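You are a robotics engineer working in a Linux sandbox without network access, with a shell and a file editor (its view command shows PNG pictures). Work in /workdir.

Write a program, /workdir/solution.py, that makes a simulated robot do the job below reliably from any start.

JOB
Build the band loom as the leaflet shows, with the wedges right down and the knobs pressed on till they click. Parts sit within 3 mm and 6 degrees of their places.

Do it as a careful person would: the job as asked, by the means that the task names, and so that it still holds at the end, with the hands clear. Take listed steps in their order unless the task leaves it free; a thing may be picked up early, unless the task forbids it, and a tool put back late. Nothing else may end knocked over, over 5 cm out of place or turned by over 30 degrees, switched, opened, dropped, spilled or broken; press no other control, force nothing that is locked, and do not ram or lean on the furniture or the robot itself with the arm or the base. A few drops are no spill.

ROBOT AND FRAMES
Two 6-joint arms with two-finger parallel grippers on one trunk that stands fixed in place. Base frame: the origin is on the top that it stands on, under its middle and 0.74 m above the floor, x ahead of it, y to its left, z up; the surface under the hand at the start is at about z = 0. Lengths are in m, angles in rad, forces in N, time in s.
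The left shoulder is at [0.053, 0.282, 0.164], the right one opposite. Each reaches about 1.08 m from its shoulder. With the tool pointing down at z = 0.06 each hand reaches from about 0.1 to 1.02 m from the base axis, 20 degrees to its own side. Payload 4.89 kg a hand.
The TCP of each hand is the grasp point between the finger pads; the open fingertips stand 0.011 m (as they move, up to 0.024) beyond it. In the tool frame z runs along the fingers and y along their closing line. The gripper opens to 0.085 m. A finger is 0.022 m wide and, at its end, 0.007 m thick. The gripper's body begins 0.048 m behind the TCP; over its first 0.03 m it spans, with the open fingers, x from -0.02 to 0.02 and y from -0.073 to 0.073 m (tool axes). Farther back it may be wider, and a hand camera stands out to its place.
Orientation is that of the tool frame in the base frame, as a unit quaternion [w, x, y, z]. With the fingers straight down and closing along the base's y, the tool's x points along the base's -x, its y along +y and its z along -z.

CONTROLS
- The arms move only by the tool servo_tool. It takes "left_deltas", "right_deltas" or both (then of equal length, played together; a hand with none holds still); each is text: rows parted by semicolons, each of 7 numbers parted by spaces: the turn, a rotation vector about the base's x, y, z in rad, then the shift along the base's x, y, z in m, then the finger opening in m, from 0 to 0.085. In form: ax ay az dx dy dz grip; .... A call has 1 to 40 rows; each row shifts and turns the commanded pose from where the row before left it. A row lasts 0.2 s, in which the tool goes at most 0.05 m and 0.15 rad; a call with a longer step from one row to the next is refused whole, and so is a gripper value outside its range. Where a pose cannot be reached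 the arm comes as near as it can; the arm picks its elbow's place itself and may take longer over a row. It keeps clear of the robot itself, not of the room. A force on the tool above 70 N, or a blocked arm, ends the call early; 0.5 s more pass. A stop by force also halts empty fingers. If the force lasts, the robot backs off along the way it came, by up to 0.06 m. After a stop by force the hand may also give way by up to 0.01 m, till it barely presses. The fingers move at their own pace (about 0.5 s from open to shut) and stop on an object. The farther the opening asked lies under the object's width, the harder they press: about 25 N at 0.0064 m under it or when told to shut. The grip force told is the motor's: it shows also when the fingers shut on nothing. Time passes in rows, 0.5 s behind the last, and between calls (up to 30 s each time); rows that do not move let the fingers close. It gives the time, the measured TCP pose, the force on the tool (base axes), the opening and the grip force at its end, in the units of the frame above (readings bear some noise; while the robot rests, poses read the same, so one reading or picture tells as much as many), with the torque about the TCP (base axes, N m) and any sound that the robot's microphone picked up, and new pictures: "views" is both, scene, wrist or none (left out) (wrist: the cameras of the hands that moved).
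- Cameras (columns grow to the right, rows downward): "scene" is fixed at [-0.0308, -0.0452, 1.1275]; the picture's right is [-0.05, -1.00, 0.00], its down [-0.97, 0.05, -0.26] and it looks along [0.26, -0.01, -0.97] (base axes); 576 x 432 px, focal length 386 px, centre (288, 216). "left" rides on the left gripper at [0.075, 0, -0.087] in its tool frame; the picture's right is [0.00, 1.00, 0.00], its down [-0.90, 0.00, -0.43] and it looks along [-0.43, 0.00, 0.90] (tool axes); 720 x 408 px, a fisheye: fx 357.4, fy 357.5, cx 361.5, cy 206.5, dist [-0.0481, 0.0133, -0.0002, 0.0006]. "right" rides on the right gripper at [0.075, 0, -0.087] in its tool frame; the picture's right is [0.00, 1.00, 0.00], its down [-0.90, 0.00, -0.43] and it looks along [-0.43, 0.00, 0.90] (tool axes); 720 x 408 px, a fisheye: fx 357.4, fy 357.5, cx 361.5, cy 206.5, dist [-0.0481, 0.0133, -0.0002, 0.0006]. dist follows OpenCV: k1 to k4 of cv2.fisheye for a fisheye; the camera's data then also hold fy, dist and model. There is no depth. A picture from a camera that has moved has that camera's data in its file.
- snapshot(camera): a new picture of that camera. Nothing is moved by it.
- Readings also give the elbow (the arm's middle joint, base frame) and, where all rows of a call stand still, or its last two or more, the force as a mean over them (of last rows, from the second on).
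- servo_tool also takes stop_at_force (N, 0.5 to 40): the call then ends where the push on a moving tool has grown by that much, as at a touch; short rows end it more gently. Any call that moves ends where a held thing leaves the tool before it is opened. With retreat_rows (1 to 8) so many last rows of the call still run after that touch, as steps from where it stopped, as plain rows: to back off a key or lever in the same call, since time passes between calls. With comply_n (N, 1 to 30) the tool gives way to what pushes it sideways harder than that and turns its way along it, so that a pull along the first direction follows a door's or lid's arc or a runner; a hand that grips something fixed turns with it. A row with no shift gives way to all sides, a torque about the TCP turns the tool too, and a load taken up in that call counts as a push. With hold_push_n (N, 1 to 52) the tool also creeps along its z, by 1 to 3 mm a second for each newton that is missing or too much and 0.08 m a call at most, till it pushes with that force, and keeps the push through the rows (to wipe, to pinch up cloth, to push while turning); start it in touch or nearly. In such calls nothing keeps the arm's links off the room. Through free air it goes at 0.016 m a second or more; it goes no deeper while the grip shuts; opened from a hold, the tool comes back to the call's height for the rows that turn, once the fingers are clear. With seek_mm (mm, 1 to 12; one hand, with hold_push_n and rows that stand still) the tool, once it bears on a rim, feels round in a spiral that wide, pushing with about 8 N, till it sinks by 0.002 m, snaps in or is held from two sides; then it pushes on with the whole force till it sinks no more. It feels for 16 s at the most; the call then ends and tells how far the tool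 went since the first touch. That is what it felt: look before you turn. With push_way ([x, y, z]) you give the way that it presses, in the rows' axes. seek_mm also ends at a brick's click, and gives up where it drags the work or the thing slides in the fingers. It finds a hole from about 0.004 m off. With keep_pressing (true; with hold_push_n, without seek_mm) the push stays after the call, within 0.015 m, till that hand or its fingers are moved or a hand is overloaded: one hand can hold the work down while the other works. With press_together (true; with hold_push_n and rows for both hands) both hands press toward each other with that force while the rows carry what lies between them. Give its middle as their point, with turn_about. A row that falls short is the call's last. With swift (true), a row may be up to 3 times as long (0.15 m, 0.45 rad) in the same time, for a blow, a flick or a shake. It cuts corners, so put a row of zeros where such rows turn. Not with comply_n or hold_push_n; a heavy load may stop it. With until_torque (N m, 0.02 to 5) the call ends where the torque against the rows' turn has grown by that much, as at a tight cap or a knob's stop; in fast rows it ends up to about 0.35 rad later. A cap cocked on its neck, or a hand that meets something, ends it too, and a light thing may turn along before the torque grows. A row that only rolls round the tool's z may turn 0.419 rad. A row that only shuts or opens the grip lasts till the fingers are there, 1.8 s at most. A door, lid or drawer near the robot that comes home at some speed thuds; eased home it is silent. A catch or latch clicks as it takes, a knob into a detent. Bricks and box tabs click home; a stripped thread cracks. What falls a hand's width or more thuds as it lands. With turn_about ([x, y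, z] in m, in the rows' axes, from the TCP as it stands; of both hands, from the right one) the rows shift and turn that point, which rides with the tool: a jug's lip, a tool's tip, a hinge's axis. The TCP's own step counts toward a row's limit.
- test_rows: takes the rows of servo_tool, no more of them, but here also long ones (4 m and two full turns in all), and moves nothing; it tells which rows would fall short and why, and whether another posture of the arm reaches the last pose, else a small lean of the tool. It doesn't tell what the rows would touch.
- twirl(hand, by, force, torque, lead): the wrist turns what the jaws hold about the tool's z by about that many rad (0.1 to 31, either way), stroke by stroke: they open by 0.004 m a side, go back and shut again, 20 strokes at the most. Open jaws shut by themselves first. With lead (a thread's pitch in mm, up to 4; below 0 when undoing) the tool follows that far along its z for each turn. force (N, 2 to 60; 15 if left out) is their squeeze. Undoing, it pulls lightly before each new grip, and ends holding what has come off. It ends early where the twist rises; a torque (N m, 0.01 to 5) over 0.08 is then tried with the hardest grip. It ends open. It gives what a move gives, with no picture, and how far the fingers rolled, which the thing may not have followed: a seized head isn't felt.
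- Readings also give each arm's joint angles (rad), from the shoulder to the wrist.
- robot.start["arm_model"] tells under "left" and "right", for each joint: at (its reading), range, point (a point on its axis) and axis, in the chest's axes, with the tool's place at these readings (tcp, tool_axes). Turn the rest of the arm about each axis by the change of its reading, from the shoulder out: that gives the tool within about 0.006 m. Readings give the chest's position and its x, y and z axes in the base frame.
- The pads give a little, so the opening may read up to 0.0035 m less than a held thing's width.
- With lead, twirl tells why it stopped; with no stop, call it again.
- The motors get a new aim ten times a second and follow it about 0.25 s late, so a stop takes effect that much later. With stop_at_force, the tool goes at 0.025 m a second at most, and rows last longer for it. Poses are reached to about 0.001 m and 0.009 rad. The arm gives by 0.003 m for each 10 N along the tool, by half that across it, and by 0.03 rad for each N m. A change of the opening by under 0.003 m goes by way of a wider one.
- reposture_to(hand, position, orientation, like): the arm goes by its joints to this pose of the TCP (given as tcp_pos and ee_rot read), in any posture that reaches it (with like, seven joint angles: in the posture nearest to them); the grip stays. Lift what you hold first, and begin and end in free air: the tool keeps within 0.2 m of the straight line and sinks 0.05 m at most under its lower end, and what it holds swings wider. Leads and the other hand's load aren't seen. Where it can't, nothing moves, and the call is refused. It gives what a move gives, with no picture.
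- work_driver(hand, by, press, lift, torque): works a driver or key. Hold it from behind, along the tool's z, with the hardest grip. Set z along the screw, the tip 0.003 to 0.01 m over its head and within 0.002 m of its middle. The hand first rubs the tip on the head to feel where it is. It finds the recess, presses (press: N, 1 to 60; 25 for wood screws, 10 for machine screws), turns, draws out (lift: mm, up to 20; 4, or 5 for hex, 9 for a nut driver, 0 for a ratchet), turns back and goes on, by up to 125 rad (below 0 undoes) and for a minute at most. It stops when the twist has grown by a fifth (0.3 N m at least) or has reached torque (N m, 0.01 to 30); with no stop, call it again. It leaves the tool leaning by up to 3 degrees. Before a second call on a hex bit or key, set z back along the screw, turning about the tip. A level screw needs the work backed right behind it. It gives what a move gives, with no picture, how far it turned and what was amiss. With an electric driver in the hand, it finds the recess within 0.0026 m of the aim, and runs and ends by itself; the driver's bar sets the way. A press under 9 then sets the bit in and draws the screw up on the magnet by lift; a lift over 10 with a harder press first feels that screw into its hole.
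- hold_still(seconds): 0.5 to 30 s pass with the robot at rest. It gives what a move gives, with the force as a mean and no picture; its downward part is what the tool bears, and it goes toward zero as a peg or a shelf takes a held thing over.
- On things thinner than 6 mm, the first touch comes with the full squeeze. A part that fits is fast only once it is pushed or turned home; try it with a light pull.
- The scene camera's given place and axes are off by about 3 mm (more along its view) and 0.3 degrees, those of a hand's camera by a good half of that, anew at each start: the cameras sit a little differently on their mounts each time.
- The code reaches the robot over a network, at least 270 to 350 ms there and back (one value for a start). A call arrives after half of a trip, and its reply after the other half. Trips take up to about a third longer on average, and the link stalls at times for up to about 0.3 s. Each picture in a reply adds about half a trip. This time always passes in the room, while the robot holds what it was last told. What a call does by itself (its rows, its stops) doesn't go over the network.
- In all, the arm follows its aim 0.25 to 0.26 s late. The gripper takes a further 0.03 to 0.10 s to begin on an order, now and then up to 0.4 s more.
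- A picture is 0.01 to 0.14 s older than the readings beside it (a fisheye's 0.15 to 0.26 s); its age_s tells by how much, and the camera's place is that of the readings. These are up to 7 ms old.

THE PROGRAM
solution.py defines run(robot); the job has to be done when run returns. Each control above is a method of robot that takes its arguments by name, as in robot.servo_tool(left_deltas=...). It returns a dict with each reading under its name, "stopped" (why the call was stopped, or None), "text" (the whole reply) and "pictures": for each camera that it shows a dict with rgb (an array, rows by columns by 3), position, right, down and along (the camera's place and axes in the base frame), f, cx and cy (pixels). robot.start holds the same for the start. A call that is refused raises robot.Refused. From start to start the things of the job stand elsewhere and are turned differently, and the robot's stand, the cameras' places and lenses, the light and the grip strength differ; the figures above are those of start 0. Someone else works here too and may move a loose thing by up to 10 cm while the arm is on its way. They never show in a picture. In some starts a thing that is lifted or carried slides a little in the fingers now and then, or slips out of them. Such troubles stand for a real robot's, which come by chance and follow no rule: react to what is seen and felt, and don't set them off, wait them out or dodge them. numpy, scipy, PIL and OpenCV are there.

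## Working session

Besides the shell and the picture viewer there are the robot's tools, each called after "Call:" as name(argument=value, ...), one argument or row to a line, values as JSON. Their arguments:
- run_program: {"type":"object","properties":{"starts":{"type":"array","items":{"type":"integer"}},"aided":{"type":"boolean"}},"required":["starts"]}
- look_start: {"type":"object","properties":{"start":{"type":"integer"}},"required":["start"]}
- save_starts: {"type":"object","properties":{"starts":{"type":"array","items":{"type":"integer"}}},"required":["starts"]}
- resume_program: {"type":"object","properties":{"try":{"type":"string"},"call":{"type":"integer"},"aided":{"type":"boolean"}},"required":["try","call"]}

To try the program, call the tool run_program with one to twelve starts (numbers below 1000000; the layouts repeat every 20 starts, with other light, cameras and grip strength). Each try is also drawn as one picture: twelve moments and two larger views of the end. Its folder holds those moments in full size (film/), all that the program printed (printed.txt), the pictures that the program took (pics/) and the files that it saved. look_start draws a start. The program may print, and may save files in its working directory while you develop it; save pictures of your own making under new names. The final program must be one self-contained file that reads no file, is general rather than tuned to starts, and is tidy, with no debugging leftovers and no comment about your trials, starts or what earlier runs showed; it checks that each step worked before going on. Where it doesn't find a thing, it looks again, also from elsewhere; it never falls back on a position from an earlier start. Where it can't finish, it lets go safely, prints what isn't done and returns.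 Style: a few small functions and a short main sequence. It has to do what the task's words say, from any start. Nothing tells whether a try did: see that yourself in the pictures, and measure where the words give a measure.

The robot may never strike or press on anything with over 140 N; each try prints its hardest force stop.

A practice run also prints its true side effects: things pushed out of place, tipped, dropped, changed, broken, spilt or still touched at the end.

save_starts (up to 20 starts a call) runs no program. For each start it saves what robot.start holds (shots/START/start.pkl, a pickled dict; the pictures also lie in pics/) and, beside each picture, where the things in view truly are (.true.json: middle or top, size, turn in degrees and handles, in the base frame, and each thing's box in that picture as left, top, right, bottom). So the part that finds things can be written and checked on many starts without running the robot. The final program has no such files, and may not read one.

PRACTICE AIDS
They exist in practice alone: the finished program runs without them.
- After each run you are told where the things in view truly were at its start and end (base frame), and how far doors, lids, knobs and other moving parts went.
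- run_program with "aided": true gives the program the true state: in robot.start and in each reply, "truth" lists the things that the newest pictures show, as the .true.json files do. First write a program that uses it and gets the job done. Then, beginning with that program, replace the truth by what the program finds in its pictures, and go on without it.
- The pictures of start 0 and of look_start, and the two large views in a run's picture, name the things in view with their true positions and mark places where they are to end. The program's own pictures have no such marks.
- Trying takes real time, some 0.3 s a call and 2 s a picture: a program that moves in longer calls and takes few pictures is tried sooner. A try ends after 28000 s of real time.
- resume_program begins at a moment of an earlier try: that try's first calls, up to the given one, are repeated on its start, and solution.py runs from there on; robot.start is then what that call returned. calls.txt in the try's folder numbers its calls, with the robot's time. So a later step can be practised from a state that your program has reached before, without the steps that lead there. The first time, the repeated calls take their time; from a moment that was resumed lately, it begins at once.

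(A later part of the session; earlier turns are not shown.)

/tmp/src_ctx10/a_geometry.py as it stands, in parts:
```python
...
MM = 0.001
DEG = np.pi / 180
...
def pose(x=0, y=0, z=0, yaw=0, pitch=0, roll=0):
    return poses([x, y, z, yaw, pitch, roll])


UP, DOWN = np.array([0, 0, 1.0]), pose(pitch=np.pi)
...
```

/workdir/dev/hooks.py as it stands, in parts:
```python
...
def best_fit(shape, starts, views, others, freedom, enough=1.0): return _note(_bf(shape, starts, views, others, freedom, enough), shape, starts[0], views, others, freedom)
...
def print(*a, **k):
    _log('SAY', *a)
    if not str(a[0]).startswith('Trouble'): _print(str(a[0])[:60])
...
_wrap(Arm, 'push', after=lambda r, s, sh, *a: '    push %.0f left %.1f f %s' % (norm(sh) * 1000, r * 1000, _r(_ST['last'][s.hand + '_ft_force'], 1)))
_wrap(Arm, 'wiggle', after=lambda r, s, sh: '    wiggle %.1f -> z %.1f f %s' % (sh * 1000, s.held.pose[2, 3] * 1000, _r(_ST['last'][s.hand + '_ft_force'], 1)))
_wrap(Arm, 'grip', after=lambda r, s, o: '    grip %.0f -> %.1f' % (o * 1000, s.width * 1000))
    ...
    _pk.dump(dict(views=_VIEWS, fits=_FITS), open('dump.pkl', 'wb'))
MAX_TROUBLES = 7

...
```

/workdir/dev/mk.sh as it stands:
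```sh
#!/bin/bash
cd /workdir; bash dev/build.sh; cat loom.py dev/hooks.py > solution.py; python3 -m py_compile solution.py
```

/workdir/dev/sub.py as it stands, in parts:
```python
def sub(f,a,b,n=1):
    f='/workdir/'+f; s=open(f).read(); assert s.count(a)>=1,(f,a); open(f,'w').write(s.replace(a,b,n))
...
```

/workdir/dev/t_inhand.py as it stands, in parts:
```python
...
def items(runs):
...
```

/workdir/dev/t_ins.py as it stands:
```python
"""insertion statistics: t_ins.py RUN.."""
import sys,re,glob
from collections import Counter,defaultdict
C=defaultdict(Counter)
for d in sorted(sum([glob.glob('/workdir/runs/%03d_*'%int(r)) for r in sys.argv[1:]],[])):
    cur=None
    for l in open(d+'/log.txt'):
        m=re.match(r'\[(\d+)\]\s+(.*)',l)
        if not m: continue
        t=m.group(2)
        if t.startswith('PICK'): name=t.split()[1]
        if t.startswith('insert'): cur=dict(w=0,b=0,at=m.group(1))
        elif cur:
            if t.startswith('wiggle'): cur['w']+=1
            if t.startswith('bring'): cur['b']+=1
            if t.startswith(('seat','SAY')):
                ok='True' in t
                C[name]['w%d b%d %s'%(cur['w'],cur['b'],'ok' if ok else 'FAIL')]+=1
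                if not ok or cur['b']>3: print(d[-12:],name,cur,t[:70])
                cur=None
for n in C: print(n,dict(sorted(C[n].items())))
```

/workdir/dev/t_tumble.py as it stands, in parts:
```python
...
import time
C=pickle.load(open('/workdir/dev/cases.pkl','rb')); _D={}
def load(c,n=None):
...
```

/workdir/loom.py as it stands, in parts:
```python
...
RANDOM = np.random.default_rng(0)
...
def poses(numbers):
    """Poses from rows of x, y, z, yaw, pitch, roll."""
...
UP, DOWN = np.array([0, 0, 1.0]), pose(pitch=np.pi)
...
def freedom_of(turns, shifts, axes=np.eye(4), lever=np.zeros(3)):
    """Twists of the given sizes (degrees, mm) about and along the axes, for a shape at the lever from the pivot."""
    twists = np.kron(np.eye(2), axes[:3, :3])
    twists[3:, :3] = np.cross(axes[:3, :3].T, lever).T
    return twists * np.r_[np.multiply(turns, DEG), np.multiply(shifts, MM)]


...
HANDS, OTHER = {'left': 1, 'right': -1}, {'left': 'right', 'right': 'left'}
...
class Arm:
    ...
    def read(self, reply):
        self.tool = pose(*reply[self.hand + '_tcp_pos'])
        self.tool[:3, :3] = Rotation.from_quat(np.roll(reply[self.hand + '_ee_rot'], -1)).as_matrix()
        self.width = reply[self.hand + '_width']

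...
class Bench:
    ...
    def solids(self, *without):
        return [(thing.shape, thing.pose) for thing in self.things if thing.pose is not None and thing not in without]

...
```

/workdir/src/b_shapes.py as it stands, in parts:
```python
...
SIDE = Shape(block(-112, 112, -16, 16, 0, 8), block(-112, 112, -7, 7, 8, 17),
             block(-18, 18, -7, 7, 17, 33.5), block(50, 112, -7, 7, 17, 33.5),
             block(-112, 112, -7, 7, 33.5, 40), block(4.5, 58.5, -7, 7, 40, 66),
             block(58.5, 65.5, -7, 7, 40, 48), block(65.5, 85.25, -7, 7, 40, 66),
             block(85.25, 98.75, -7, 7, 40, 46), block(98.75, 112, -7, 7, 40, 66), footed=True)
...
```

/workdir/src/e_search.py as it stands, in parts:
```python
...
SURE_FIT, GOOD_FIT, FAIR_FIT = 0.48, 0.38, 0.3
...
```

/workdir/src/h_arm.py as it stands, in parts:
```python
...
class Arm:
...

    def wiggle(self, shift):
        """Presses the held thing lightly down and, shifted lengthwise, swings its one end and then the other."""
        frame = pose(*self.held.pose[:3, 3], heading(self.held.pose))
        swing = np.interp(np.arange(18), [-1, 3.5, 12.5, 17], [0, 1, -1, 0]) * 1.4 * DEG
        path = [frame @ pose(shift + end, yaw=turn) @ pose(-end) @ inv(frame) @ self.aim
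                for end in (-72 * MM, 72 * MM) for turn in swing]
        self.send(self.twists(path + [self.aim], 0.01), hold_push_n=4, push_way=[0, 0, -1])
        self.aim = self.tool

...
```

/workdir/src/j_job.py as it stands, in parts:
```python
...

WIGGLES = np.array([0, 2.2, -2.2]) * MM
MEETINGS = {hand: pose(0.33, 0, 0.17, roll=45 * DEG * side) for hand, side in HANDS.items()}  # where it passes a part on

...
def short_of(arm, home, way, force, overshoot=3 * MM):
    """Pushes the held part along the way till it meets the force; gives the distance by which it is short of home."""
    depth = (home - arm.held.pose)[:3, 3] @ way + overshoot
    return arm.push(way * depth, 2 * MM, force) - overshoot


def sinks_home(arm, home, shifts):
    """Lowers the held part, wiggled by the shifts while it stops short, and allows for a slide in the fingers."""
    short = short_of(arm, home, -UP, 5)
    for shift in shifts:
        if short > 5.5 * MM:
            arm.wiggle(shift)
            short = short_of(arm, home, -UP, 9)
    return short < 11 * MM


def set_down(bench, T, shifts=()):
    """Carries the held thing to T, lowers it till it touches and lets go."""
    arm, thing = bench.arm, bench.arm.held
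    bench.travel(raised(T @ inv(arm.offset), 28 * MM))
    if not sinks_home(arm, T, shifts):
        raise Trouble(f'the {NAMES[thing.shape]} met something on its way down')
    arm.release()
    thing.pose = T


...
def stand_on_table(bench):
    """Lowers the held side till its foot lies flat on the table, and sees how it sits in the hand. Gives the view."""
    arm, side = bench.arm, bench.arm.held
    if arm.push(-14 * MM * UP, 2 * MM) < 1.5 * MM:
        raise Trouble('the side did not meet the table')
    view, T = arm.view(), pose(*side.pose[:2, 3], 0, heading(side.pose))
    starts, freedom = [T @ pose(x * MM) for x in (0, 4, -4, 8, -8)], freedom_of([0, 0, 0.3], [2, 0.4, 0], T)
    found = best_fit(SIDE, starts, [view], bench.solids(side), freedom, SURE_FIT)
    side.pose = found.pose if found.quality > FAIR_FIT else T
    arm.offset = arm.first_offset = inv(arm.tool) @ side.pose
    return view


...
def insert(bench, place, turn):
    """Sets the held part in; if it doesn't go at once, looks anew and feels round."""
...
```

```bash
cd /workdir; cp -r src /tmp/src_ctx11; python - <<'E'
import sys; sys.path.insert(0,'/workdir/dev')
from sub import *
sub('src/j_job.py',"WIGGLES = np.array([0, 2.2, -2.2]) * MM\n","WIGGLES = [(0, 1.4 * DEG), (2.2 * MM, 2.1 * DEG), (-2.2 * MM, 2.1 * DEG)]  # shift and swing\n")
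sub('src/j_job.py','''def sinks_home(arm, home, shifts):
    """Lowers the held part, wiggled by the shifts while it stops short, and allows for a slide in the fingers."""
    short = short_of(arm, home, -UP, 5)
    for shift in shifts:
        if short > 5.5 * MM:
            arm.wiggle(shift)
''','''def sinks_home(arm, home, wiggles):
    """Lowers the held part, with the wiggles while it stops short, and allows for a slide in the fingers."""
    short = short_of(arm, home, -UP, 5)
    for shift, swing in wiggles:
        if short > 5.5 * MM:
            arm.wiggle(shift, swing)
''')
sub('src/j_job.py','def set_down(bench, T, shifts=()):','def set_down(bench, T, wiggles=()):')
sub('src/j_job.py','if not sinks_home(arm, T, shifts):','if not sinks_home(arm, T, wiggles):')
sub('src/j_job.py','''    starts, freedom = [T @ pose(x * MM) for x in (0, 4, -4, 8, -8)], freedom_of([0, 0, 0.3], [2, 0.4, 0], T)
    found = best_fit(SIDE, starts, [view], bench.solids(side), freedom, SURE_FIT)
''','''    starts = [T @ pose(x * MM) for x in sorted(range(-40, 41, 4), key=abs)]
    found = best_fit(SIDE, starts, [view], bench.solids(side), freedom_of([0, 0, 0.3], [2, 0.4, 0], T), SURE_FIT)
''')
sub('src/h_arm.py','def wiggle(self, shift):','def wiggle(self, shift, swing):')
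sub('src/h_arm.py','swing = np.interp(np.arange(18), [-1, 3.5, 12.5, 17], [0, 1, -1, 0]) * 1.4 * DEG','turns = np.interp(np.arange(18), [-1, 3.5, 12.5, 17], [0, swing, -swing, 0])')
sub('src/h_arm.py','for turn in swing]','for turn in turns]')
sub('dev/hooks.py',"after=lambda r, s, sh: '    wiggle","after=lambda r, s, sh, sw: '    wiggle")
E
grep -n "_FIT" src/e_search.py | head -3; cat src/a_geometry.py src/b_shapes.py src/c_view.py
```

```text
5:SURE_FIT, GOOD_FIT, FAIR_FIT = 0.48, 0.38, 0.3
105:        if fits[-1].quality > SURE_FIT:
127:            if alone.quality < FAIR_FIT:
"""Builds the band loom of the leaflet: sides, wedges, beams, knobs, heddle, shuttle.

The hand cameras find every part by fitting a model of it to their pictures. Each part is then
picked, carried low, looked at again in the hand, set in with a force stop and checked.
Lengths are in m (models in mm), angles in rad unless said otherwise; poses are 4 x 4 matrices.
"""
import copy
import itertools
from collections import namedtuple
from contextlib import suppress
from functools import cached_property, lru_cache, reduce

import cv2
import numpy as np
from scipy.ndimage import maximum_filter1d
from scipy.spatial.transform import Rotation

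MM = 0.001
DEG = np.pi / 180
RANDOM = np.random.default_rng(0)
inv = np.linalg.inv
norm = np.linalg.norm


class Trouble(Exception):
    """A step didn't work."""


class OutOfReach(Trouble):
    """An arm doesn't get to where it should go."""


# ---------------------------------------------------------------- geometry

def poses(numbers):
    """Poses from rows of x, y, z, yaw, pitch, roll."""
    numbers = np.asarray(numbers, float)
    rows = numbers.reshape(-1, 6)
    T = np.tile(np.eye(4), (len(rows), 1, 1))
    T[:, :3, :3] = Rotation.from_euler('ZYX', rows[:, 3:]).as_matrix()
    T[:, :3, 3] = rows[:, :3]
    return T.reshape(numbers.shape[:-1] + (4, 4))


def pose(x=0, y=0, z=0, yaw=0, pitch=0, roll=0):
    return poses([x, y, z, yaw, pitch, roll])


UP, DOWN = np.array([0, 0, 1.0]), pose(pitch=np.pi)
HALF_TURNS = np.array([pose(), pose(yaw=np.pi)])


def apply(T, points):
    return points @ np.swapaxes(T[..., :3, :3], -1, -2) + T[..., None, :3, 3]


def moved(T, twist):
    """T turned about its own origin by twist[:3] and shifted by twist[3:], in base axes."""
    result = T.copy()
    result[:3, :3] = Rotation.from_rotvec(twist[:3]).as_matrix() @ T[:3, :3]
    result[:3, 3] += twist[3:]
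    return result


def twist_between(A, B):
    return np.r_[Rotation.from_matrix(B[:3, :3] @ A[:3, :3].T).as_rotvec(), B[:3, 3] - A[:3, 3]]


def raised(T, height):
    return pose(z=height) @ T


def heading(T):
    return np.arctan2(T[1, 0], T[0, 0])


def wrapped(angle):
    return (angle + np.pi) % (2 * np.pi) - np.pi


def unit(vectors):
    return vectors / np.maximum(norm(vectors, axis=-1, keepdims=True), 1e-12)


def lattice(low, high, step):
    counts = np.ceil(np.subtract(high, low) / step - 1e-6).astype(int) + 1
    axes = [np.linspace(*numbers) for numbers in zip(low, high, counts)]
    return np.stack(np.meshgrid(*axes, indexing='ij'), -1).reshape(-1, len(axes))


def inside(points, boxes, margin=0.0):
    """For each point, whether it lies in one of the boxes (low and high corners)."""
    points = points[..., None, :]
    return ((points > boxes[:, 0] - margin) & (points < boxes[:, 1] + margin)).all(-1).any(-1)


def crossed(points, eye, slabs):
    """For each point, whether one of the solids (lows and highs along each axis) hides it from the eye."""
    rays = (eye - points)[:, None] + 1e-12
    a, b = (slabs[:, 0] - points[:, None]) / rays, (slabs[:, 1] - points[:, None]) / rays
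    enter, leave = np.minimum(a, b).max(-1), np.maximum(a, b).min(-1)
    return ((enter < leave) & (leave > 0) & (enter < 1)).any(-1)


def climb(score, starts, spread, rounds=8, tries=24):
    """Improves each start by random steps that shrink; gives the results, best first."""
    best = np.array(starts, float)
    for shrink in 0.68 ** np.arange(rounds):
        steps = RANDOM.normal(size=(len(best), tries, best.shape[1])) * spread * shrink
        steps[:, 0] = 0
        trial = best[:, None] + steps
        scores = score(trial.reshape(-1, best.shape[1])).reshape(len(best), tries)
        best = trial[np.arange(len(best)), scores.argmax(1)]
    return best[np.argsort(-scores.max(1))]


# ---------------------------------------------------------------- models of the parts

WOOD, BROWN, RED, BLUE, TEAL, PALE, TABLE = range(7)
OCTAGON = np.array([[1, 0, 0], [0, 1, 0], [0, 0, 1], [0, 0.707, 0.707], [0, 0.707, -0.707]]).T


def block(x0, x1, y0, y1, z0, z1, colour=WOOD, mirror='xy'):
    """A box (mm) together with its mirror images."""
    xs = {(x0, x1), (-x1, -x0)} if 'x' in mirror else {(x0, x1)}
    ys = {(y0, y1), (-y1, -y0)} if 'y' in mirror else {(y0, y1)}
    return [(np.array([x, y, (z0, z1)]).T * MM, colour, False) for x in sorted(xs) for y in sorted(ys)]


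def rod(x0, x1, radius, colour=WOOD, z=0):
    """A cylinder (mm) along x."""
    return [(np.array([[x0, -radius, z - radius], [x1, radius, z + radius]]) * MM, colour, True)]


def slabs_of(box, is_round=False):
    """A box's, or the cylinder's in it, extent along the axes of OCTAGON."""
    half = (box[1] - box[0]) / 2
    reach = np.r_[half[0], [0.94 * half[1]] * 4] if is_round else half @ np.abs(OCTAGON)
    return box.mean(0) @ OCTAGON + np.outer([-1, 1], reach)


def box_edges(box, solid):
    """Rows of point, direction, outward normal and radius along those edges that are true corners."""
    for along, a, b in itertools.product(range(3), (0, 1), (0, 1)):
        u, v, tangent = np.eye(3)[[(along + 1) % 3, (along + 2) % 3, along]]
        length = (box[1] - box[0]) @ tangent
        count = int(np.ceil(length / (4 * MM))) if length > 2 * MM else 0
        start = box[0] * tangent + box[a] * u + box[b] * v
        points = start + np.outer((np.arange(count) + 0.5) / max(count, 1) * length, tangent)
        around = np.array([u + v, u - v, -u + v, -u - v])
        filled = inside(points[:, None] + 0.1 * MM * around, solid)
        for point, quadrants in zip(points, filled):
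            if quadrants.sum() % 2:
                yield [*point, *tangent, *unit(-(quadrants @ around)), 0]


def rod_edges(box):
    """The same for a cylinder: its rims, and its outlines as points on the axis with a radius."""
    radius, z = box[1, 1], box[:, 2].mean()
    for x in np.arange(box[0, 0] + 2 * MM, box[1, 0], 4 * MM):
        yield from ([x, 0, z, 1, 0, 0, 0, 0, 0, side * radius] for side in (-1, 1))
    for end, turn in itertools.product((0, 1), np.arange(0, 2 * np.pi, 2 * MM / radius)):
        c, s = np.cos(turn), np.sin(turn)
        yield [box[end, 0], radius * c, z + radius * s, 0, -s, c, 2 * end - 1, c, s, 0]


class Shape:
    """A part's model: edges to fit, boxes that hide things, and points in and around it."""

    def __init__(self, *pieces, taper=None, footed=False, edges=None):
        self.pieces = pieces = sum(pieces, [])
        self.boxes = np.array([box for box, _, _ in pieces])
        self.slabs = np.array([slabs_of(box, is_round) for box, _, is_round in pieces])
        edges = edges or [rod_edges(box) if is_round else box_edges(box, self.boxes) for box, _, is_round in pieces]
        self.edges = np.unique(np.round([row for rows in edges for row in rows], 6), axis=0)
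        if footed:
            self.edges = self.edges[self.edges[:, 2] > 0]  # shadow blurs the edges on the table
        if taper:
            self.edges[:, 0] *= np.interp(self.edges[:, 2] / MM, *taper)
        self.low, self.high = self.boxes[:, 0].min(0), self.boxes[:, 1].max(0)
        self.middle = (self.low + self.high) / 2
        self.outline = lattice(self.low, self.high, 16 * MM)
        self.outline = self.outline[np.isclose(self.outline[:, 2, None], [self.low[2], self.high[2]]).any(1)]
        self.colour, self.core = pieces[0][1], {}
        for box, colour, is_round in pieces:
            half = (box[1] - box[0]) / 2
            inset = np.minimum(half, 2 * MM + is_round * half * [0, 0.2, 0.2])
            points = lattice(box[0] + inset, box[1] - inset, 4 * MM)
            self.core[colour] = np.vstack([self.core.get(colour, np.empty((0, 3))), points])
        self.core = {colour: RANDOM.permutation(points)[:90] for colour, points in self.core.items()
                     if colour is not None}
        around = RANDOM.uniform(self.low - 12 * MM, self.high + 12 * MM, (4000, 3))
        self.halo = around[inside(around, self.boxes, 12 * MM) & ~inside(around, self.boxes, 5 * MM)][:160]


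def joined(firm, shaky=()):
    """One shape made of parts (shape and pose) that stand square to each other. Only the firm ones give edges."""
    pieces = [(np.sort(apply(T, box), 0), *rest) for shape, T in [*firm, *shaky] for box, *rest in shape.pieces]
    edges = []
    for shape, T in firm:
        points, tangents, outward, radii = np.hsplit(shape.edges, [3, 6, 9])
        edges.append(np.c_[apply(T, points), tangents @ T[:3, :3].T, outward @ T[:3, :3].T, radii])
    return Shape(pieces, edges=edges)


BASE = Shape(block(-65, 65, -70, 70, 19, 32, BROWN), block(-52, 52, -62, 62, 0, 19, BROWN),
             block(65, 78, 19, 49, 19, 32, BROWN), block(89, 98, 19, 49, 19, 32, BROWN),
             block(78, 89, 19, 27, 19, 32, BROWN), block(78, 89, 41, 49, 19, 32, BROWN),
             block(98, 101, 22, 46, 21, 30, BROWN), block(-55, 55, -66, -48, 32, 32.4, RED, 'x'), footed=True)
SIDE = Shape(block(-112, 112, -16, 16, 0, 8), block(-112, 112, -7, 7, 8, 17),
             block(-18, 18, -7, 7, 17, 33.5), block(50, 112, -7, 7, 17, 33.5),
             block(-112, 112, -7, 7, 33.5, 40), block(4.5, 58.5, -7, 7, 40, 66),
             block(58.5, 65.5, -7, 7, 40, 48), block(65.5, 85.25, -7, 7, 40, 66),
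             block(85.25, 98.75, -7, 7, 40, 46), block(98.75, 112, -7, 7, 40, 66), footed=True)
WEDGE = Shape(block(-6, 6, -4, 4, 0, 22, RED), block(-9, 9, -4, 4, 22, 78, RED),
              taper=([21.9, 22, 78], [1, 0.97, 1.22]))
BEAM = Shape(rod(-50.5, 50.5, 11.6, PALE), rod(-64, -50.5, 11.3), rod(50.5, 64, 11.3), rod(-85.5, -64, 6),
             rod(64, 85.5, 6), rod(85.5, 101, 5, None))
STUB = Shape(rod(87, 101, 5), edges=[[row for row in rod_edges(rod(87, 101, 5)[0][0]) if row[9]]])
KNOB = Shape(rod(-8, 8, 19, BLUE), rod(-8, 8, 6, BLUE))
HEDDLE = Shape(block(51.5, 63.5, -7, 7, 0, 84), block(-51.5, 51.5, -6, 6, 70, 84),
               block(-51.5, 51.5, -5, 5, 0, 12.5), block(63.5, 86, -4, 4, 0, 30),
               block(-51.5, 51.5, -1, 1, 12.5, 70, None))
SHUTTLE = Shape(rod(-59.5, 59.5, 6.5, TEAL, 6.5), rod(-59.5, 59.5, 6.5, TEAL, 20.1),
                block(-59.5, 59.5, -6.4, 6.4, 6.5, 20.1, TEAL), block(59.5, 85, -3, 3, 0.8, 25.8, BROWN))
RACK = Shape(block(-95, 95, -52.5, -22.5, 0, 28, WOOD, 'x'), block(65.5, 79.5, -22.5, 52.5, 0, 28, WOOD, 'x'),
             footed=True)
CRADLE = Shape(block(65.5, 79.5, -70, 70, 0, 25), block(-65.5, 65.5, 21, 33, 0, 7), footed=True)
RACK_PARTS = ([(WEDGE, pose(x * MM, -37.5 * MM, 6 * MM)) for x in (-75, -25, 25, 75)]
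              + [(RACK, pose()), (HEDDLE, pose(0, 32.5 * MM, 8 * MM))])
FULL_RACK = joined(RACK_PARTS)
NAMES = {BASE: 'base', SIDE: 'side', WEDGE: 'wedge', BEAM: 'beam', KNOB: 'knob', HEDDLE: 'heddle',
         SHUTTLE: 'shuttle', RACK: 'wedge rack', CRADLE: 'beam cradle'}

# Ways to lie, as z, pitch and roll: those in which a part may be put on the table, and further ones.
UPRIGHT = (0, 0, 0)
STANDS = {SIDE: [UPRIGHT], WEDGE: [(8 * MM, 87.7 * DEG, 0)], BEAM: [(11 * MM, 0, 0)],
          KNOB: [(8 * MM, np.pi / 2, 0), (19 * MM, 0, 0)], HEDDLE: [UPRIGHT], SHUTTLE: [UPRIGHT]}
RESTS = {SIDE: [(16 * MM, 0, 98 * DEG)], WEDGE: [(6 * MM, 0, 0), (4 * MM, 0, np.pi / 2)], BEAM: [(20.5 * MM, 0, 0)],
         HEDDLE: [(8 * MM, 0, 0), (7 * MM, 0, np.pi / 2)], SHUTTLE: [(9.5 * MM, 0, 0), (6 * MM, 0, np.pi / 2)]}


def finger_tip(opening):
    """How far the fingertips stand beyond the TCP."""
    return np.interp(opening, [0.02, 0.04, 0.06, 0.085], [0.0242, 0.0225, 0.0189, 0.0111])


def hand_boxes(opening):
    """The gripper in the tool frame: fingers, links and body."""
    half, tip = opening / 2 / MM, finger_tip(opening) / MM
    pieces = (block(-11, 11, half, half + 7, tip - 38, tip) + block(-11, 11, half, half + 13, tip - 40, tip - 7)
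              + block(-15, 15, half, half + 32, tip - 60, tip - 42) + block(-20, 20, -70, 70, -88, tip - 62))
    return np.array([box for box, _, _ in pieces])


@lru_cache
def hand_hull(opening):
    """Points on the whole hand with its camera."""
    rear = block(60, 99, -25, 25, -118, -86, mirror='') + block(-55, 40, -20, 20, -124, -86, mirror='')
    boxes = [box for box, _, _ in rear + block(-38, 38, -38, 38, -170, -100)]
    return np.vstack([lattice(*box, 13 * MM if box[1, 2] > -0.02 else 25 * MM) for box in hand_boxes(opening)]
                     + [lattice(*box, 40 * MM) for box in boxes])


# ---------------------------------------------------------------- pictures

# Hue, its spread (degrees) and the least strength of WOOD, BROWN, RED, BLUE, TEAL and PALE.
HUES = [(-60, 17, 0.09), (-38, 12, 0.08), (-8, 17, 0.3), (142, 20, 0.13), (182, 18, 0.3), (-80, 17, 0.05)]


def sample(image, pixels):
    """The image at any array of (column, row) places; zero outside it."""
    flat = pixels.reshape(-1, 2).astype(np.float32)
    padded = np.pad(flat, ((0, -len(flat) % 1000 + 1000), (0, 0))).reshape(-1, 1000, 2)
    values = cv2.remap(image, padded, None, cv2.INTER_LINEAR)
    return values.reshape(padded.size // 2, -1)[:len(flat)].reshape(pixels.shape[:-1] + image.shape[2:])


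def ramp(value, middle, half_width=None):
    return np.clip(0.5 + (value - middle) / (2 * half_width if half_width else middle), 0, 1)


def camera_pose(picture):
    T = np.eye(4)
    T[:3] = np.column_stack([picture[key] for key in ('right', 'down', 'along', 'position')])
    return T


class View:
    """A hand camera's picture, with where the camera and the fingers were."""

    def __init__(self, picture, hand, tool, opening, correction):
        self.picture, self.hand, self.tool, self.opening = picture, hand, tool, opening
        self.fingers = np.array([slabs_of(box + np.array([[-1], [1]]) * MM) for box in hand_boxes(opening)])
        self.camera = camera_pose(picture) @ correction
        self.image = cv2.GaussianBlur(np.log(picture['rgb'].astype(np.float32) + 25), (0, 0), 0.6)

    def project(self, points):
        lens = self.picture
        camera = self.camera.astype(points.dtype)
        x, y, z = np.moveaxis((points - camera[:3, 3]) @ camera[:3, :3], -1, 0)
        radius = np.hypot(x, y) + 1e-9
        angle = np.arctan2(radius, z)
        scale = angle * np.polyval(np.r_[lens['dist'][::-1], 1].astype(points.dtype), angle ** 2) / radius
        return np.stack([lens['cx'] + lens['f'] * x * scale, lens['cy'] + lens['fy'] * y * scale], -1)

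    def frames(self, pixels, border=3):
        """Whether the pixels lie in the picture and in the lens's circle."""
        size = np.array(self.image.shape[1::-1])
        within = ((pixels > border) & (pixels < size - 1 - border)).all(-1)
        return within & (norm(pixels - size / 2, axis=-1) < size[0] / 2 - border)

    def sees(self, points, things):
        """Whether the points are in view and hidden neither by the fingers nor by the things."""
        clear = self.frames(self.project(points))
        near = [(T, shape.slabs) for shape, T in things if norm(T[:2, 3] - points[0, :2]) < 0.3]
        for T, slabs in [(self.tool, self.fingers)] + near:
            local = apply(inv(T), np.vstack([points[clear], self.camera[:3, 3]])) @ OCTAGON
            clear[clear] = ~crossed(local[:-1], local[-1], slabs)
        return clear

    @cached_property
    def open_pixels(self):
        """255 where the picture shows something other than the fingers, feet and shoulders."""
        grid = np.dstack(np.meshgrid(*map(np.arange, self.image.shape[1::-1])))
        mask = np.uint8(255 * self.frames(grid))
        for box in hand_boxes(self.opening):
            outline = self.project(apply(self.tool, lattice(box[0] - 2 * MM, box[1] + 2 * MM, 10 * MM)))
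            cv2.fillConvexPoly(mask, cv2.convexHull(outline.astype(np.int32)), 0)
        for hand, tool in (self.hand, self.tool), (OTHER[self.hand], parked(OTHER[self.hand])):
            for point in links_of(hand, tool[None])[0][0, :6]:
                outline = self.project(point + 0.075 * unit(lattice([-1] * 3, [1] * 3, 1)))
                if (point - self.camera[:3, 3]) @ self.camera[:3, 2] > 0.075:
                    cv2.fillConvexPoly(mask, cv2.convexHull(outline.astype(np.int32)), 0)
        return mask

    def shows(self, pixels):
        return sample(self.open_pixels, pixels) > 252

    @cached_property
    def colours(self):
        """How much (0 to 255) each pixel looks like each colour, with the table's grey as the white balance."""
        light = np.log(cv2.GaussianBlur(self.picture['rgb'].astype(np.float32), (0, 0), 0.8) + 10)
        tone = light - light[..., 1:2] * np.float32([1, 0, 1])
        pixels = self.project(lattice((0.12, -0.6, 0), (0.46, 0.6, 0), 5 * MM))
        table = sample(tone, pixels[self.shows(pixels)])
        table = np.vstack([table, np.zeros(3, np.float32)])
        grey = table[np.argsort(table[:, 0] - table[:, 2])[len(table) // 5]]  # wood is warmer than the table
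        for tolerance in (0.1, 0.05):
            grey = np.median(np.vstack([grey, table[norm((table - grey)[:, ::2], axis=1) < tolerance]]), 0)
        red, bright, blue = np.moveaxis(tone - grey, -1, 0)
        hue, strength = np.arctan2(blue, red) / DEG, np.hypot(red, blue)
        layers = [np.exp(-(((hue - middle + 180) % 360 - 180) / spread) ** 4) * ramp(strength, least)
                  for middle, spread, least in HUES]
        neutral = 1 - ramp(strength, 0.08)
        layers[WOOD] = np.maximum(layers[WOOD], 0.7 * layers[BROWN])  # as it looks in the shade
        layers[PALE] = np.maximum(layers[PALE] * ramp(bright, 0, 0.2), neutral * ramp(bright, 0.2, 0.08))
        layers.append(neutral * ramp(bright, -1, 0.1) * ramp(-bright, -0.25, 0.05))
        return [np.uint8(255 * layer) for layer in layers]
```

```bash
cd /workdir; cat src/e_search.py src/f_reach.py
```

```text
# ---------------------------------------------------------------- finding things anywhere on the table

TABLE_TOP = np.array([[0.0, -0.92, -0.005], [0.64, 0.68, 0.095]])  # the spaces that are searched
NEARBY = np.array([[-0.28, -0.28, -0.005], [0.28, 0.28, 0.135]])
SURE_FIT, GOOD_FIT, FAIR_FIT = 0.48, 0.38, 0.3
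FLAT = (0, 0, 3), (5, 5, 0)  # degrees and mm by which a thing may be off where it was seen or put
LOOSENESS = {WEDGE: ((2, 2, 8), (3, 3, 0))}


class Volume:
    """For each point of a space over the table, how well all the views agree on each colour there."""

    def __init__(self, views, space=TABLE_TOP, voxel=5 * MM):
        low, high = space
        self.views, self.voxel, self.low, self.size = views, voxel, low, np.rint((high - low) / voxel).astype(int) + 1
        self.points = (np.indices(self.size).reshape(3, -1).T * voxel + low).astype(np.float32)
        total, count = np.zeros((TABLE, len(self.points)), np.float32), np.zeros(len(self.points), np.float32)
        for view in views:
            pixels = view.project(self.points)
            seen = np.flatnonzero(view.shows(pixels))
            for sums, layer in zip(total, view.colours):
                sums[seen] += sample(np.log(np.float32(layer) / 255 + 0.1), pixels[seen])
            count[seen] += 1
        inner = ((self.points > low + voxel / 2) & (self.points < high - voxel / 2)).all(1)
        self.values = (np.exp(total / np.maximum(count, 1)) - 0.1) * np.minimum(count / 2, 1) * inner

    def nearest(self, T):
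        """The four views that show the place best."""
        points = T[:3, 3] + lattice([-0.03, -0.03, 0], [0.03, 0.03, 0], 0.03)
        return sorted(self.views, key=lambda view: norm(view.camera[:3, 3] - T[:3, 3])
                      - 0.3 * view.shows(view.project(points)).mean())[:4]

    def mean_at(self, colour, T, points):
        scaled = ((T[:, :3] - np.c_[np.zeros((3, 3)), self.low - self.voxel / 2]) / self.voxel).astype(np.float32)
        index = (scaled.reshape(-1, 4) @ np.c_[points, np.ones(len(points))].T.astype(np.float32)).astype(np.int32)
        x, y, z = (np.clip(index[axis::3], 0, self.size[axis] - 1) for axis in range(3))
        return self.values[colour].take((x * self.size[1] + y) * self.size[2] + z).mean(1)

    def erase(self, shape, T):
        """Takes out what a known thing accounts for."""
        corners = apply(T, lattice(shape.low - 5 * MM, shape.high + 5 * MM, 1))
        near = np.flatnonzero(inside(self.points, np.array([[corners.min(0), corners.max(0)]], np.float32)))
        points = apply(inv(T), self.points[near])
        self.values[:, near[inside(points, shape.boxes)]] = 0
        self.values[np.ix_([WOOD, BROWN, PALE, *shape.core], near[inside(points, shape.boxes, 4 * MM)])] = 0

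    def match(self, shape, T, every=1):
        """For each pose, how well the colours fill the shape and keep out of the space around it."""
        core = [self.mean_at(colour, T, points[::every]) for colour, points in shape.core.items()]
        return (core[0] + np.mean(core, 0)) / 2 - 0.8 * self.mean_at(shape.colour, T, shape.halo[::every])

    def proposals(self, shape, rest, count, tilt):
        """Likely poses of the shape, lying as the rest (z, pitch, roll) says or propped up by about the tilt."""
        tries, free = (60000, np.ones(6)) if tilt else (12000, np.array([1, 1, 0, 1, 0, 0]))
        lying = pose(0, 0, 0, 0, *rest[1:]) @ pose(*-shape.middle)
        numbers = RANDOM.normal([0, 0, rest[0] - lying[2, 3], 0, 0, 0], [0, 0, 0, 9, tilt, tilt], (tries, 6))
        anchors = apply(poses(numbers) @ lying, RANDOM.choice(shape.core[shape.colour], tries)[:, None])[:, 0]
        weights = self.values[shape.colour].astype(float) ** 4 + 1e-12
        if not tilt:
            weights *= np.abs(self.points[:, 2] - min(np.percentile(anchors[:, 2], 80), 0.08)) < self.voxel
        cells = self.points[RANDOM.choice(len(weights), tries, p=weights / weights.sum())]
        numbers[:, :3] += (cells - anchors) * free[:3]
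        corners = apply(lying, np.array([shape.low, shape.high]))
        starts = distinct(numbers[np.argsort(-self.match(shape, poses(numbers) @ lying, 3))], corners, 20 * MM, 36)
        spread = np.array([8 * MM, 8 * MM, 6 * MM, 0.15, 0.15, 0.15]) * free
        best = climb(lambda rows: self.match(shape, poses(rows) @ lying), starts, spread, 8, 40 if tilt else 16)
        return poses(distinct(best, corners, 10 * MM, count)) @ lying


def distinct(numbers, corners, apart, count):
    """The first rows of poses that put the corners in different places."""
    marks = apply(poses(numbers[:2000]), corners)
    kept, left = [], np.ones(len(marks), bool)
    while left.any() and len(kept) < count:
        kept.append(left.argmax())
        left &= norm(marks - marks[kept[-1]], axis=-1).max(1) > apart
    return numbers[kept]


def ranked_fits(shape, candidates, volume, others, looseness):
    """Fits each candidate to the nearest views; gives the fits by how well they match in edges and colour."""
    fits = [fit(shape, T, volume.nearest(T), others, freedom_of(*looseness, lever=-T[:3, :3] @ shape.middle))
            for T in candidates]
    match = volume.match(shape, np.array([found.pose for found in fits]))
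    quality = np.array([found.quality * ramp(found.count / len(shape.edges), 0.25, 0.1) for found in fits])
    return [fits[index]._replace(quality=quality[index] * ramp(match[index], 0.15, 0.1))
            for index in np.argsort(-match - 2 * quality)]


def likeliest(shape, volume, count, tilt=0):
    """The poses, lying in one of the shape's ways, that match the colours best."""
    rests = STANDS.get(shape, [UPRIGHT]) + RESTS.get(shape, [])
    candidates = np.concatenate([volume.proposals(shape, rest, count, tilt) for rest in rests])
    match = volume.match(shape, candidates)
    return candidates[match >= max(match.max() - 0.2 - tilt, np.sort(match)[-24:][0])]


def search(shape, volume, others, hints=(), lost_at=None):
    """The best fit of the shape: at one of the hints, at rest anywhere, or propped up near where it was lost."""
    untried, fits = copy.copy(volume), []
    untried.values = volume.values.copy()
    for extra in [hints] + [()] * 4:
        candidates = likeliest(shape, untried, 4)
        fits.append(ranked_fits(shape, [*extra, *candidates], volume, others, LOOSENESS.get(shape, FLAT))[0])
        if fits[-1].quality > SURE_FIT:
            return fits[-1]
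        for T in candidates:
            untried.erase(shape, T)
    best = max(fits, key=lambda found: found.quality)
    if shape not in STANDS or lost_at is None:
        return best
    reach = 0.12 + norm(shape.high - shape.low) / 2
    untried.values = volume.values * (norm(volume.points[:, :2] - lost_at[:2, 3], axis=1) < reach)
    rough = ranked_fits(shape, likeliest(shape, untried, 15, 20 * DEG), volume, others, ([8] * 3, [5] * 3))
    propped = ranked_fits(shape, [*hints, *(found.pose for found in rough[:6])], volume, others, ([4] * 3, [3] * 3))[0]
    return propped if propped.quality > best.quality + 0.03 else best


def calibrate(T, views):
    """Corrects where each hand's camera sits, from views (by hand) of the base at about T.
    Gives the base's pose and the corrections."""
    base_freedom, camera_freedom = freedom_of(*FLAT), freedom_of([0.2] * 3, [2] * 3)
    system = []
    for index, seen in enumerate(views.values()):
        for view in seen:
            alone = fit(BASE, T, [view], [], freedom_of([0.5, 0.5, 1], [4, 4, 3]))
            if alone.quality < FAIR_FIT:
                continue
            rows, contrast = edge_profiles(BASE, alone.pose, view, [], 3)
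            offsets, weights = nearest_edges(contrast, 1.0)
            turn, arm = view.camera[:3, :3], T[:3, 3] - view.camera[:3, 3]
            carried = np.block([[turn, np.zeros((3, 3))], [np.cross(turn.T, arm).T, turn]])
            columns = np.zeros((len(rows), 18))
            columns[:, :6] = rows @ base_freedom
            columns[:, 6 + 6 * index:12 + 6 * index] = -rows @ carried @ camera_freedom
            system.append(np.c_[columns, offsets + rows @ twist_between(T, alone.pose), weights / 4])
    if len(system) < 4:
        raise Trouble('the base was not seen well enough to set the cameras')
    system = np.vstack(system)
    step = np.zeros(18)
    for width in (20, 3, 1):
        step += solve(system[:, :18], system[:, 18] - system[:, :18] @ step, system[:, 19], -step, width)
    corrections = [moved(np.eye(4), camera_freedom @ step[6 + 6 * index:12 + 6 * index]) for index in range(2)]
    return moved(T, base_freedom @ step[:6]), dict(zip(views, corrections))



# ---------------------------------------------------------------- where a hand can go

HANDS, OTHER = {'left': 1, 'right': -1}, {'left': 'right', 'right': 'left'}
HOVER = 0.05  # how far over a grasp the hand comes and leaves
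CELL, CORNER, CELLS = 2 * MM, np.array([-0.2, -1.1]), (550, 1000)  # the grid of height maps
FLOOR = np.dstack([*np.indices(CELLS) * CELL + CORNER[:, None, None], np.zeros(CELLS)]).astype(np.float32)
MARGINS, HEADROOM = np.array([[0, 4, 8, 16], [-5, 4, 8, 16]]) * MM
HAND_BALLS = np.array([[0, 0, -160], [60, 0, -100], [0, 40, -60], [0, -40, -60], [0, 20, 0], [0, -20, 0]]) * MM
BALL = np.array([[0, 0, -50], [40, 0, -30], [-40, 0, -30], [0, 40, -30], [0, -40, -30]]) * MM
HOUSING = np.array([(out, 82 * np.sin(turn), -82 * np.cos(turn)) for out in (100, 140, 180)
                    for turn in np.linspace(-0.8, 0.8, 5)]) * MM  # the underside of the shoulder, from its middle


def parked(hand):
    """Where a hand waits; its arm then stands out to the side little more than its foot does."""
    return pose(0.42, 0.34 * HANDS[hand], 0.35) @ DOWN


def links_of(hand, tools):
    """For tool poses: points along the arm (3 foot, 5 upper arm, 5 forearm, 2 wrist, 6 hand), the yaw that
    the tool has within the wrist's range, and the joints' slack (below 0 out of reach, from 1 on at ease)."""
    wrist = tools[:, :3, 3] - 0.242 * tools[:, :3, 2]
    foot = np.array([0.06, 0.42 * HANDS[hand], 0.164]) + 0 * wrist
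    x, y, _ = (wrist - foot).T
    turn = np.arctan2(y, x) + HANDS[hand] * np.arcsin(0.134 / np.maximum(np.hypot(x, y), 0.134))
    ahead = np.c_[np.cos(turn), np.sin(turn), 0 * turn]
    inward = HANDS[hand] * np.cross(ahead, UP)
    axis = unit(np.cross(tools[:, :3, 2], np.cross(UP, ahead)))
    hinge = wrist - 0.1 * axis - 0.134 * inward
    span = norm(hinge - foot, axis=1)
    rise = np.arctan2((hinge - foot) @ UP, ((hinge - foot) * ahead).sum(1))
    rise += np.arccos(np.clip((0.425 ** 2 + span ** 2 - 0.392 ** 2) / (2 * 0.425 * span), -1, 1))
    elbow = foot + 0.425 * (np.cos(rise)[:, None] * ahead + np.sin(rise)[:, None] * UP)
    roll = np.arccos(np.clip(-(tools[:, :3, 0] * axis).sum(1), -1, 1))
    slack = np.min([np.hypot(x, y) - 0.16, span - 0.18, 0.79 - span, (2.95 - roll) / 5], 0) / 0.08
    points = [*np.linspace(foot - 0.14 * UP, foot, 3), *np.linspace(foot, elbow, 5) + 0.138 * inward,
              *np.linspace(elbow, hinge, 5), wrist - 0.1 * axis, wrist, *apply(tools, HAND_BALLS).swapaxes(0, 1)]
    return np.stack(points, 1), turn + wrapped(np.arctan2(-tools[:, 1, 0], -tools[:, 0, 0]) - turn), slack


def gap(points, others):
    """The least distance between two sets of points, for each row of them."""
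    squares = (points ** 2).sum(-1)[..., None] - 2 * points @ others.swapaxes(-1, -2)
    return np.sqrt(np.abs(squares + (others ** 2).sum(-1)[..., None, :]).min((-1, -2)))


def ease(hand, tools, terrain):
    """The slack of the joints and of the arm's distance to itself, the parked arm, the pole, wall and terrain."""
    points, _, slack = links_of(hand, tools)
    inward = unit(points[:, 3] - points[:, 2])
    housing = points[:, 2:3] + HOUSING @ np.stack([inward, np.cross(UP, inward), UP + 0 * inward], 1)
    housing[..., 2] += housing[..., 0] < 0.13  # nothing tall stands between the feet
    distances = [gap(points[:, 14:], points[:, :7]) - 0.125,
                 gap(points[:, 6:], links_of(OTHER[hand], parked(OTHER[hand])[None])[0]) - 0.14,
                 norm(points[..., :2], axis=-1).min(1) - 0.08,
                 2 * (points[:, 3:, 1].min(1) - terrain.wall - 0.065),
                 -terrain.lifts(points[:, 11:15, None] + BALL)[..., -1].max(1),
                 -5 * terrain.lifts(housing)[:, 1]]
    return np.minimum(slack, np.min(distances, 0) / 0.05)


def cells_of(points):
    return np.clip(((points[..., :2] - CORNER) / CELL).astype(np.int32), 0, np.int32(CELLS) - 1)


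def heights_of(solids):
    heights = np.zeros(CELLS, np.float32)
    corners = [apply(T, lattice(*box, 1)) for shape, T in solids for box in shape.boxes]
    for points in sorted(corners, key=lambda points: points[:, 2].max()):
        cv2.fillConvexPoly(heights, cv2.convexHull(cells_of(points)[:, ::-1].copy()), points[:, 2].max())
    return heights


def grown(heights, margin):
    size = 2 * round(margin / CELL) + 1
    return cv2.dilate(heights, cv2.getStructuringElement(cv2.MORPH_ELLIPSE, (size, size)))


def bare_table(views):
    """For each cell, whether any view shows the bare table there."""
    return np.any([sample(view.colours[TABLE] & view.open_pixels, view.project(FLOOR)) > 100 for view in views], 0)


def light_steps(views, axis):
    """For each cell, how much lighter the floor looks just beyond it along the axis than just before it."""
    total, count = np.zeros((2, *CELLS), np.float32)
    for view in views:
        pixels = view.project(FLOOR)
        shown, light = view.shows(pixels), sample(view.image, pixels)
        both = np.roll(shown, -3, axis) & np.roll(shown, 3, axis)
        steps = np.roll(light, -3, axis) - np.roll(light, 3, axis)
        total += np.clip(np.median([steps[..., 0], steps[..., 2], 0 * total], 0), -0.15, 0.15) * both  # in red and blue
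        count += both
    return total / np.maximum(count, min(len(views), 2))


def find_wall(views):
    """The y of the wall on the right: the step from the table to its light paint, all along what is in view."""
    x, y = FLOOR[:, 0, 0], FLOOR[0, :, 1]
    steps = -light_steps(views, 1)[(x > 0.2) & (x < 0.68)] * (y < -0.49)
    steps = steps.sum(0) / np.maximum(np.count_nonzero(steps, 0), 80)
    return y[steps >= 0.9 * steps.max()].max() + 5 * MM


def leaflet_heights(views, wall):
    """A height map of the two leaflets, which slope up from the longest steps from table to paper, and of the
    wall that they stand before."""
    rise = light_steps(views, 0) * (FLOOR[..., 1] > wall) * (FLOOR[..., 1] < 0.89)
    edge = lattice((0, -0.21, 0), (0, 0.21, 0), 10 * MM)
    starts = lattice((0.42, -0.5, 0, -0.3, 0, 0), (0.6, 0.9, 0, 0.3, 0, 0), [5 * MM, 0.05, 1, 0.025, 1, 1])
    heights = np.zeros(CELLS, np.float32)

    def score(numbers):
        points = apply(poses(numbers), edge)
        return rise[tuple(cells_of(points).T)].sum(0) / np.maximum((points[..., 1] < 0.89).sum(1), len(edge) / 2)

    for wall_height in 0.6, 0:
        best = pose(*climb(score, starts[np.argsort(-score(starts))[:5]], np.array([3 * MM, 0.03, 0, 0.015, 0, 0]))[0])
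        behind, aside, _ = np.moveaxis(apply(inv(best), FLOOR), -1, 0)
        heights[:] = np.maximum(heights, np.minimum((behind + 5 * MM) * 1.45, 0.27) * (np.abs(aside) < 0.25))
        heights += wall_height * (FLOOR[..., 0] > best[0, 3] + 0.2)
        starts = starts[np.abs(starts[:, 1] - best[1, 3]) > 0.4]
    return heights


class Terrain:
    """Height maps of the ground and the solids on it, grown by each of the margins; the wall's y; and the
    tool poses at which a grasp has failed."""

    def __init__(self, ground, solids, wall=-np.inf, failures=()):
        self.wall, self.failures = wall, np.reshape(failures, (-1, 4, 4))
        heights = np.maximum(ground, heights_of(solids))
        layers = np.dstack([grown(heights, margin) for margin in MARGINS]).reshape(-1, len(MARGINS))
        self.layers = np.maximum(layers + (layers > 0) * HEADROOM, 0).astype(np.float32)

    def lifts(self, points):
        """For each set of points, how far it must rise to clear the terrain by each margin."""
        cells = cells_of(points)
        return (self.layers.take(cells[..., 0] * CELLS[1] + cells[..., 1], 0) - points[..., 2:]).max(-2)


def strain(hand, tools, opening, terrain):
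    """What it costs to have the hand at each pose: lean, reach, nearness to things, failures; inf where it can't."""
    costs = np.full(len(tools), np.inf)
    lean, tilt = np.arccos(np.clip(-tools[:, 2, 2], -1, 1)), np.abs(tools[:, 2, 1])
    some = np.flatnonzero((lean < 62 * DEG) & (tilt < 0.75))
    slack = np.minimum(ease(hand, tools[some], terrain), ease(hand, raised(tools[some], HOVER), terrain))
    some, slack = some[slack > 0], slack[slack > 0]
    near = terrain.lifts(apply(tools[some], hand_hull(opening))) > 0
    across = np.maximum(-HANDS[hand] * tools[some, 1, 3], 0)
    failed = (norm((tools[some, None] - terrain.failures) * [0.1, 0.1, 0.1, 1], axis=(2, 3)) < 0.03).sum(1)
    total = 2 * lean[some] + 5 * tilt[some] + 2 * np.maximum(1 - slack, 0) + 3 * across + near @ [0, 3, 1, 0.5]
    costs[some] = np.where(near[:, 0], np.inf, total + 4 * failed ** 2)
    return costs


def route(hand, start, goal, hull, terrain, load):
    """Tool poses from the start to the goal: up, along a bent line just over the terrain, and down.
    With a load (its shape) it goes round things rather than over them, and with a side closely so."""
    keep_low, margin = load is not None, -2 if load is SIDE else -1
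    ends = np.array([start, goal])
    first, last = np.c_[ends[:, :3, 3], links_of(hand, ends)[1],
                        Rotation.from_matrix((ends @ DOWN)[:, :3, :3]).as_euler('ZYX')[:, 1:]]

    def paths(bends, count, window=3):
        share = np.linspace(0, 1, count)[:, None]
        numbers = first + share * (last - first) + np.zeros((len(bends), 1, 1))
        numbers[..., :4] += np.sin(np.pi * share * [1, 2]) @ bends.reshape(-1, 2, 4)
        tools = poses(numbers) @ DOWN
        points = apply(tools, hull)
        lift = np.maximum(terrain.lifts(points)[..., margin], 8 * MM - points[..., 2].min(-1))
        height = tools[..., 2, 3] + maximum_filter1d(np.maximum(lift, 0), window)
        tools[..., 2, 3] = np.minimum(np.maximum.accumulate(height, 1),
                                      np.maximum.accumulate(height[:, ::-1], 1)[:, ::-1])
        slack = np.minimum(ease(hand, tools.reshape(-1, 4, 4), terrain).reshape(height.shape),
                           (norm(points[..., :2], axis=-1).min(-1) - 0.035) / 0.02)
        return tools, slack, norm(np.diff(numbers, axis=1) * [1, 1, 1, 0.1, 0, 0], axis=-1).sum(1)

    def score(bends):
        tools, slack, length = paths(bends, 24)
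        return 20 * np.minimum(slack - 0.15, 0).mean(1) - length - (30 if keep_low else 1) * tools[..., 2, 3].mean(1)

    bend = np.zeros((1, 8))
    if keep_low or paths(bend, 40)[1].min() < 0:
        spread = np.array([0.05, 0.05, 0.01, 0.3, 0.02, 0.02, 0, 0.2])
        starts = RANDOM.normal(size=(120, 8)) * spread * np.linspace(0, 2, 120)[:, None]
        bend = climb(score, starts[np.argsort(-score(starts))[:3]], spread / 2, rounds=6, tries=16)[:1]
    stride = 3 if keep_low else 5
    tools, slack, _ = paths(bend, stride * int(paths(bend, 24)[2][0] / (stride * 0.007) + 1) + 1, 2 * stride + 1)
    if slack.min() < min(0, *slack[0, [0, -1]]) - 0.3:
        raise OutOfReach(f'no way was found for the {hand} arm')
    return [*tools[0, ::stride], goal]
```

```bash
cd /workdir; bash dev/mk.sh; ls runs/031_start174 | head -20; cat runs/031_start174/printed.txt | head -20; ls runs/031_start174/film | head -30; cat dev/build.sh dev/mk.sh; python -m pyflakes loom.py 2>&1 | head; awk 'length>120' loom.py
```

```text
calls.txt
dump.pkl
film
film.png
ground.png
log.txt
pics
printed.txt
solution.py
The loom is built.
00_0s.png
01_37s.png
02_82s.png
03_118s.png
04_186s.png
05_238s.png
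06_334s.png
07_418s.png
08_517s.png
09_639s.png
10_893s.png
11_996s.png
#!/bin/bash
cd /workdir; cat src/[a-z]_*.py > loom.py
#!/bin/bash
cd /workdir; bash dev/build.sh; cat loom.py dev/hooks.py > solution.py; python3 -m py_compile solution.py
python3.13: No module named pyflakes
        numbers = np.c_[np.tile(point, (200, 1)), RANDOM.uniform([-np.pi, -10 * DEG, 0], [np.pi, 20 * DEG, 0], (200, 3))]
MEETINGS = {hand: pose(0.33, 0, 0.17, roll=45 * DEG * side) for hand, side in HANDS.items()}  # where it passes a part on
```

```bash
cd /workdir; python - <<'E'
import sys; sys.path.insert(0,'/workdir/dev')
from sub import *
sub('src/i_bench.py','''        numbers = np.c_[np.tile(point, (200, 1)), RANDOM.uniform([-np.pi, -10 * DEG, 0], [np.pi, 20 * DEG, 0], (200, 3))]
        tools = poses(numbers) @ DOWN @ pose(*-aim)
''','''        angles = RANDOM.uniform([-np.pi, -10 * DEG, 0], [np.pi, 20 * DEG, 0], (200, 3))
        tools = poses(np.c_[np.tile(point, (200, 1)), angles]) @ DOWN @ pose(*-aim)
''')
sub('src/j_job.py',"for hand, side in HANDS.items()}  # where it passes a part on","for hand, side in HANDS.items()}  # to pass a part on")
E
sed -i 's/^MAX_TROUBLES = 7/MAX_TROUBLES = 10/' dev/hooks.py; bash dev/mk.sh; awk 'length>120' loom.py
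cat > dev/unused.py <<'E'
import ast,re,collections
src=open('/workdir/loom.py').read(); t=ast.parse(src)
words=collections.Counter(re.findall(r'[A-Za-z_]\w*',src))
for n in ast.walk(t):
    names=[]
    if isinstance(n,(ast.FunctionDef,ast.ClassDef)): names=[n.name]
    if isinstance(n,ast.Name) and isinstance(n.ctx,ast.Store): names=[n.id]
    if isinstance(n,ast.Attribute) and isinstance(n.ctx,ast.Store): names=[n.attr]
    if isinstance(n,ast.alias): names=[n.asname or n.name]
    for x in names:
        if words[x]<2 and x!='__init__': print('once:',x)
for f in ast.walk(t):
    if isinstance(f,ast.FunctionDef):
        st={n.id for n in ast.walk(f) if isinstance(n,ast.Name) and isinstance(n.ctx,ast.Store)}|{a.arg for a in f.args.args}
        ld={n.id for n in ast.walk(f) if isinstance(n,ast.Name) and isinstance(n.ctx,ast.Load)}
        for x in st-ld-{'_','self'}: print('unused in',f.name,x)
        if f.end_lineno-f.lineno>28: print('long',f.name,f.end_lineno-f.lineno)
E
python dev/unused.py; OMP_NUM_THREADS=1 timeout 300 python dev/t_plan.py 0 2>&1 | tail -3 | cut -c1-300
```

```text
once: run
long route 35
AttributeError: 'Bench' object has no attribute 'push'

0 site -2,34,3 Rba Rsi^9 | 12 calls 82 rows 40s
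```

```bash
cd /workdir; OMP_NUM_THREADS=1 timeout 300 python dev/t_plan.py 0 2>&1 | tail -12 | cut -c1-200; grep -n "insert\|stand_on\|def \|loom\." dev/t_plan.py | head -40
```

```text
^^^^^^
  File "/workdir/dev/t_plan.py", line 37, in <lambda>
    Bench.look_again=lambda *a:None; loom.stand_on_table=lambda a:a.push(-8*MM*UP,2*MM); Fake.Refused=KeyError
                                                                  ^^^^^^
AttributeError: 'Bench' object has no attribute 'push'

0 site -2,34,3 Rba Rsi^9 | 12 calls 82 rows 36s
4:    def __init__(s,i):
7:    def reply(s,h,w): return {h+'_tcp_pos':s.T[h][:3,3],h+'_ee_rot':np.roll(Rotation.from_matrix(s.T[h][:3,:3]).as_quat(),1),h+'_width':w,'stopped':None,'text':'snap'}
8:    def servo_tool(s,stop_at_force=None,hold_push_n=None,push_way=None,**k):
15:def explore(b):
36:Bench.explore=explore; Bench.refit=lambda *a,**k:True; Arm.view=lambda s:None; loom.look_in_hand=lambda *a:None; loom.fit=lambda s,T,*a:Fit(T,1,1)
37:Bench.look_again=lambda *a:None; loom.stand_on_table=lambda a:a.push(-8*MM*UP,2*MM); Fake.Refused=KeyError
38:def wrap(name,after):
40:    def g(*a,**k):
44:def on_route(r,hand,start,goal,hull,terrain,low):
55:def _ins(b):
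58:_ins=loom.inspect=_ins
61:_pa=loom.put_aside
62:def pa(*a):
75:loom.put_aside=pa
76:def shape_on(im,s,T,col):
80:    try: loom.run(F)
```

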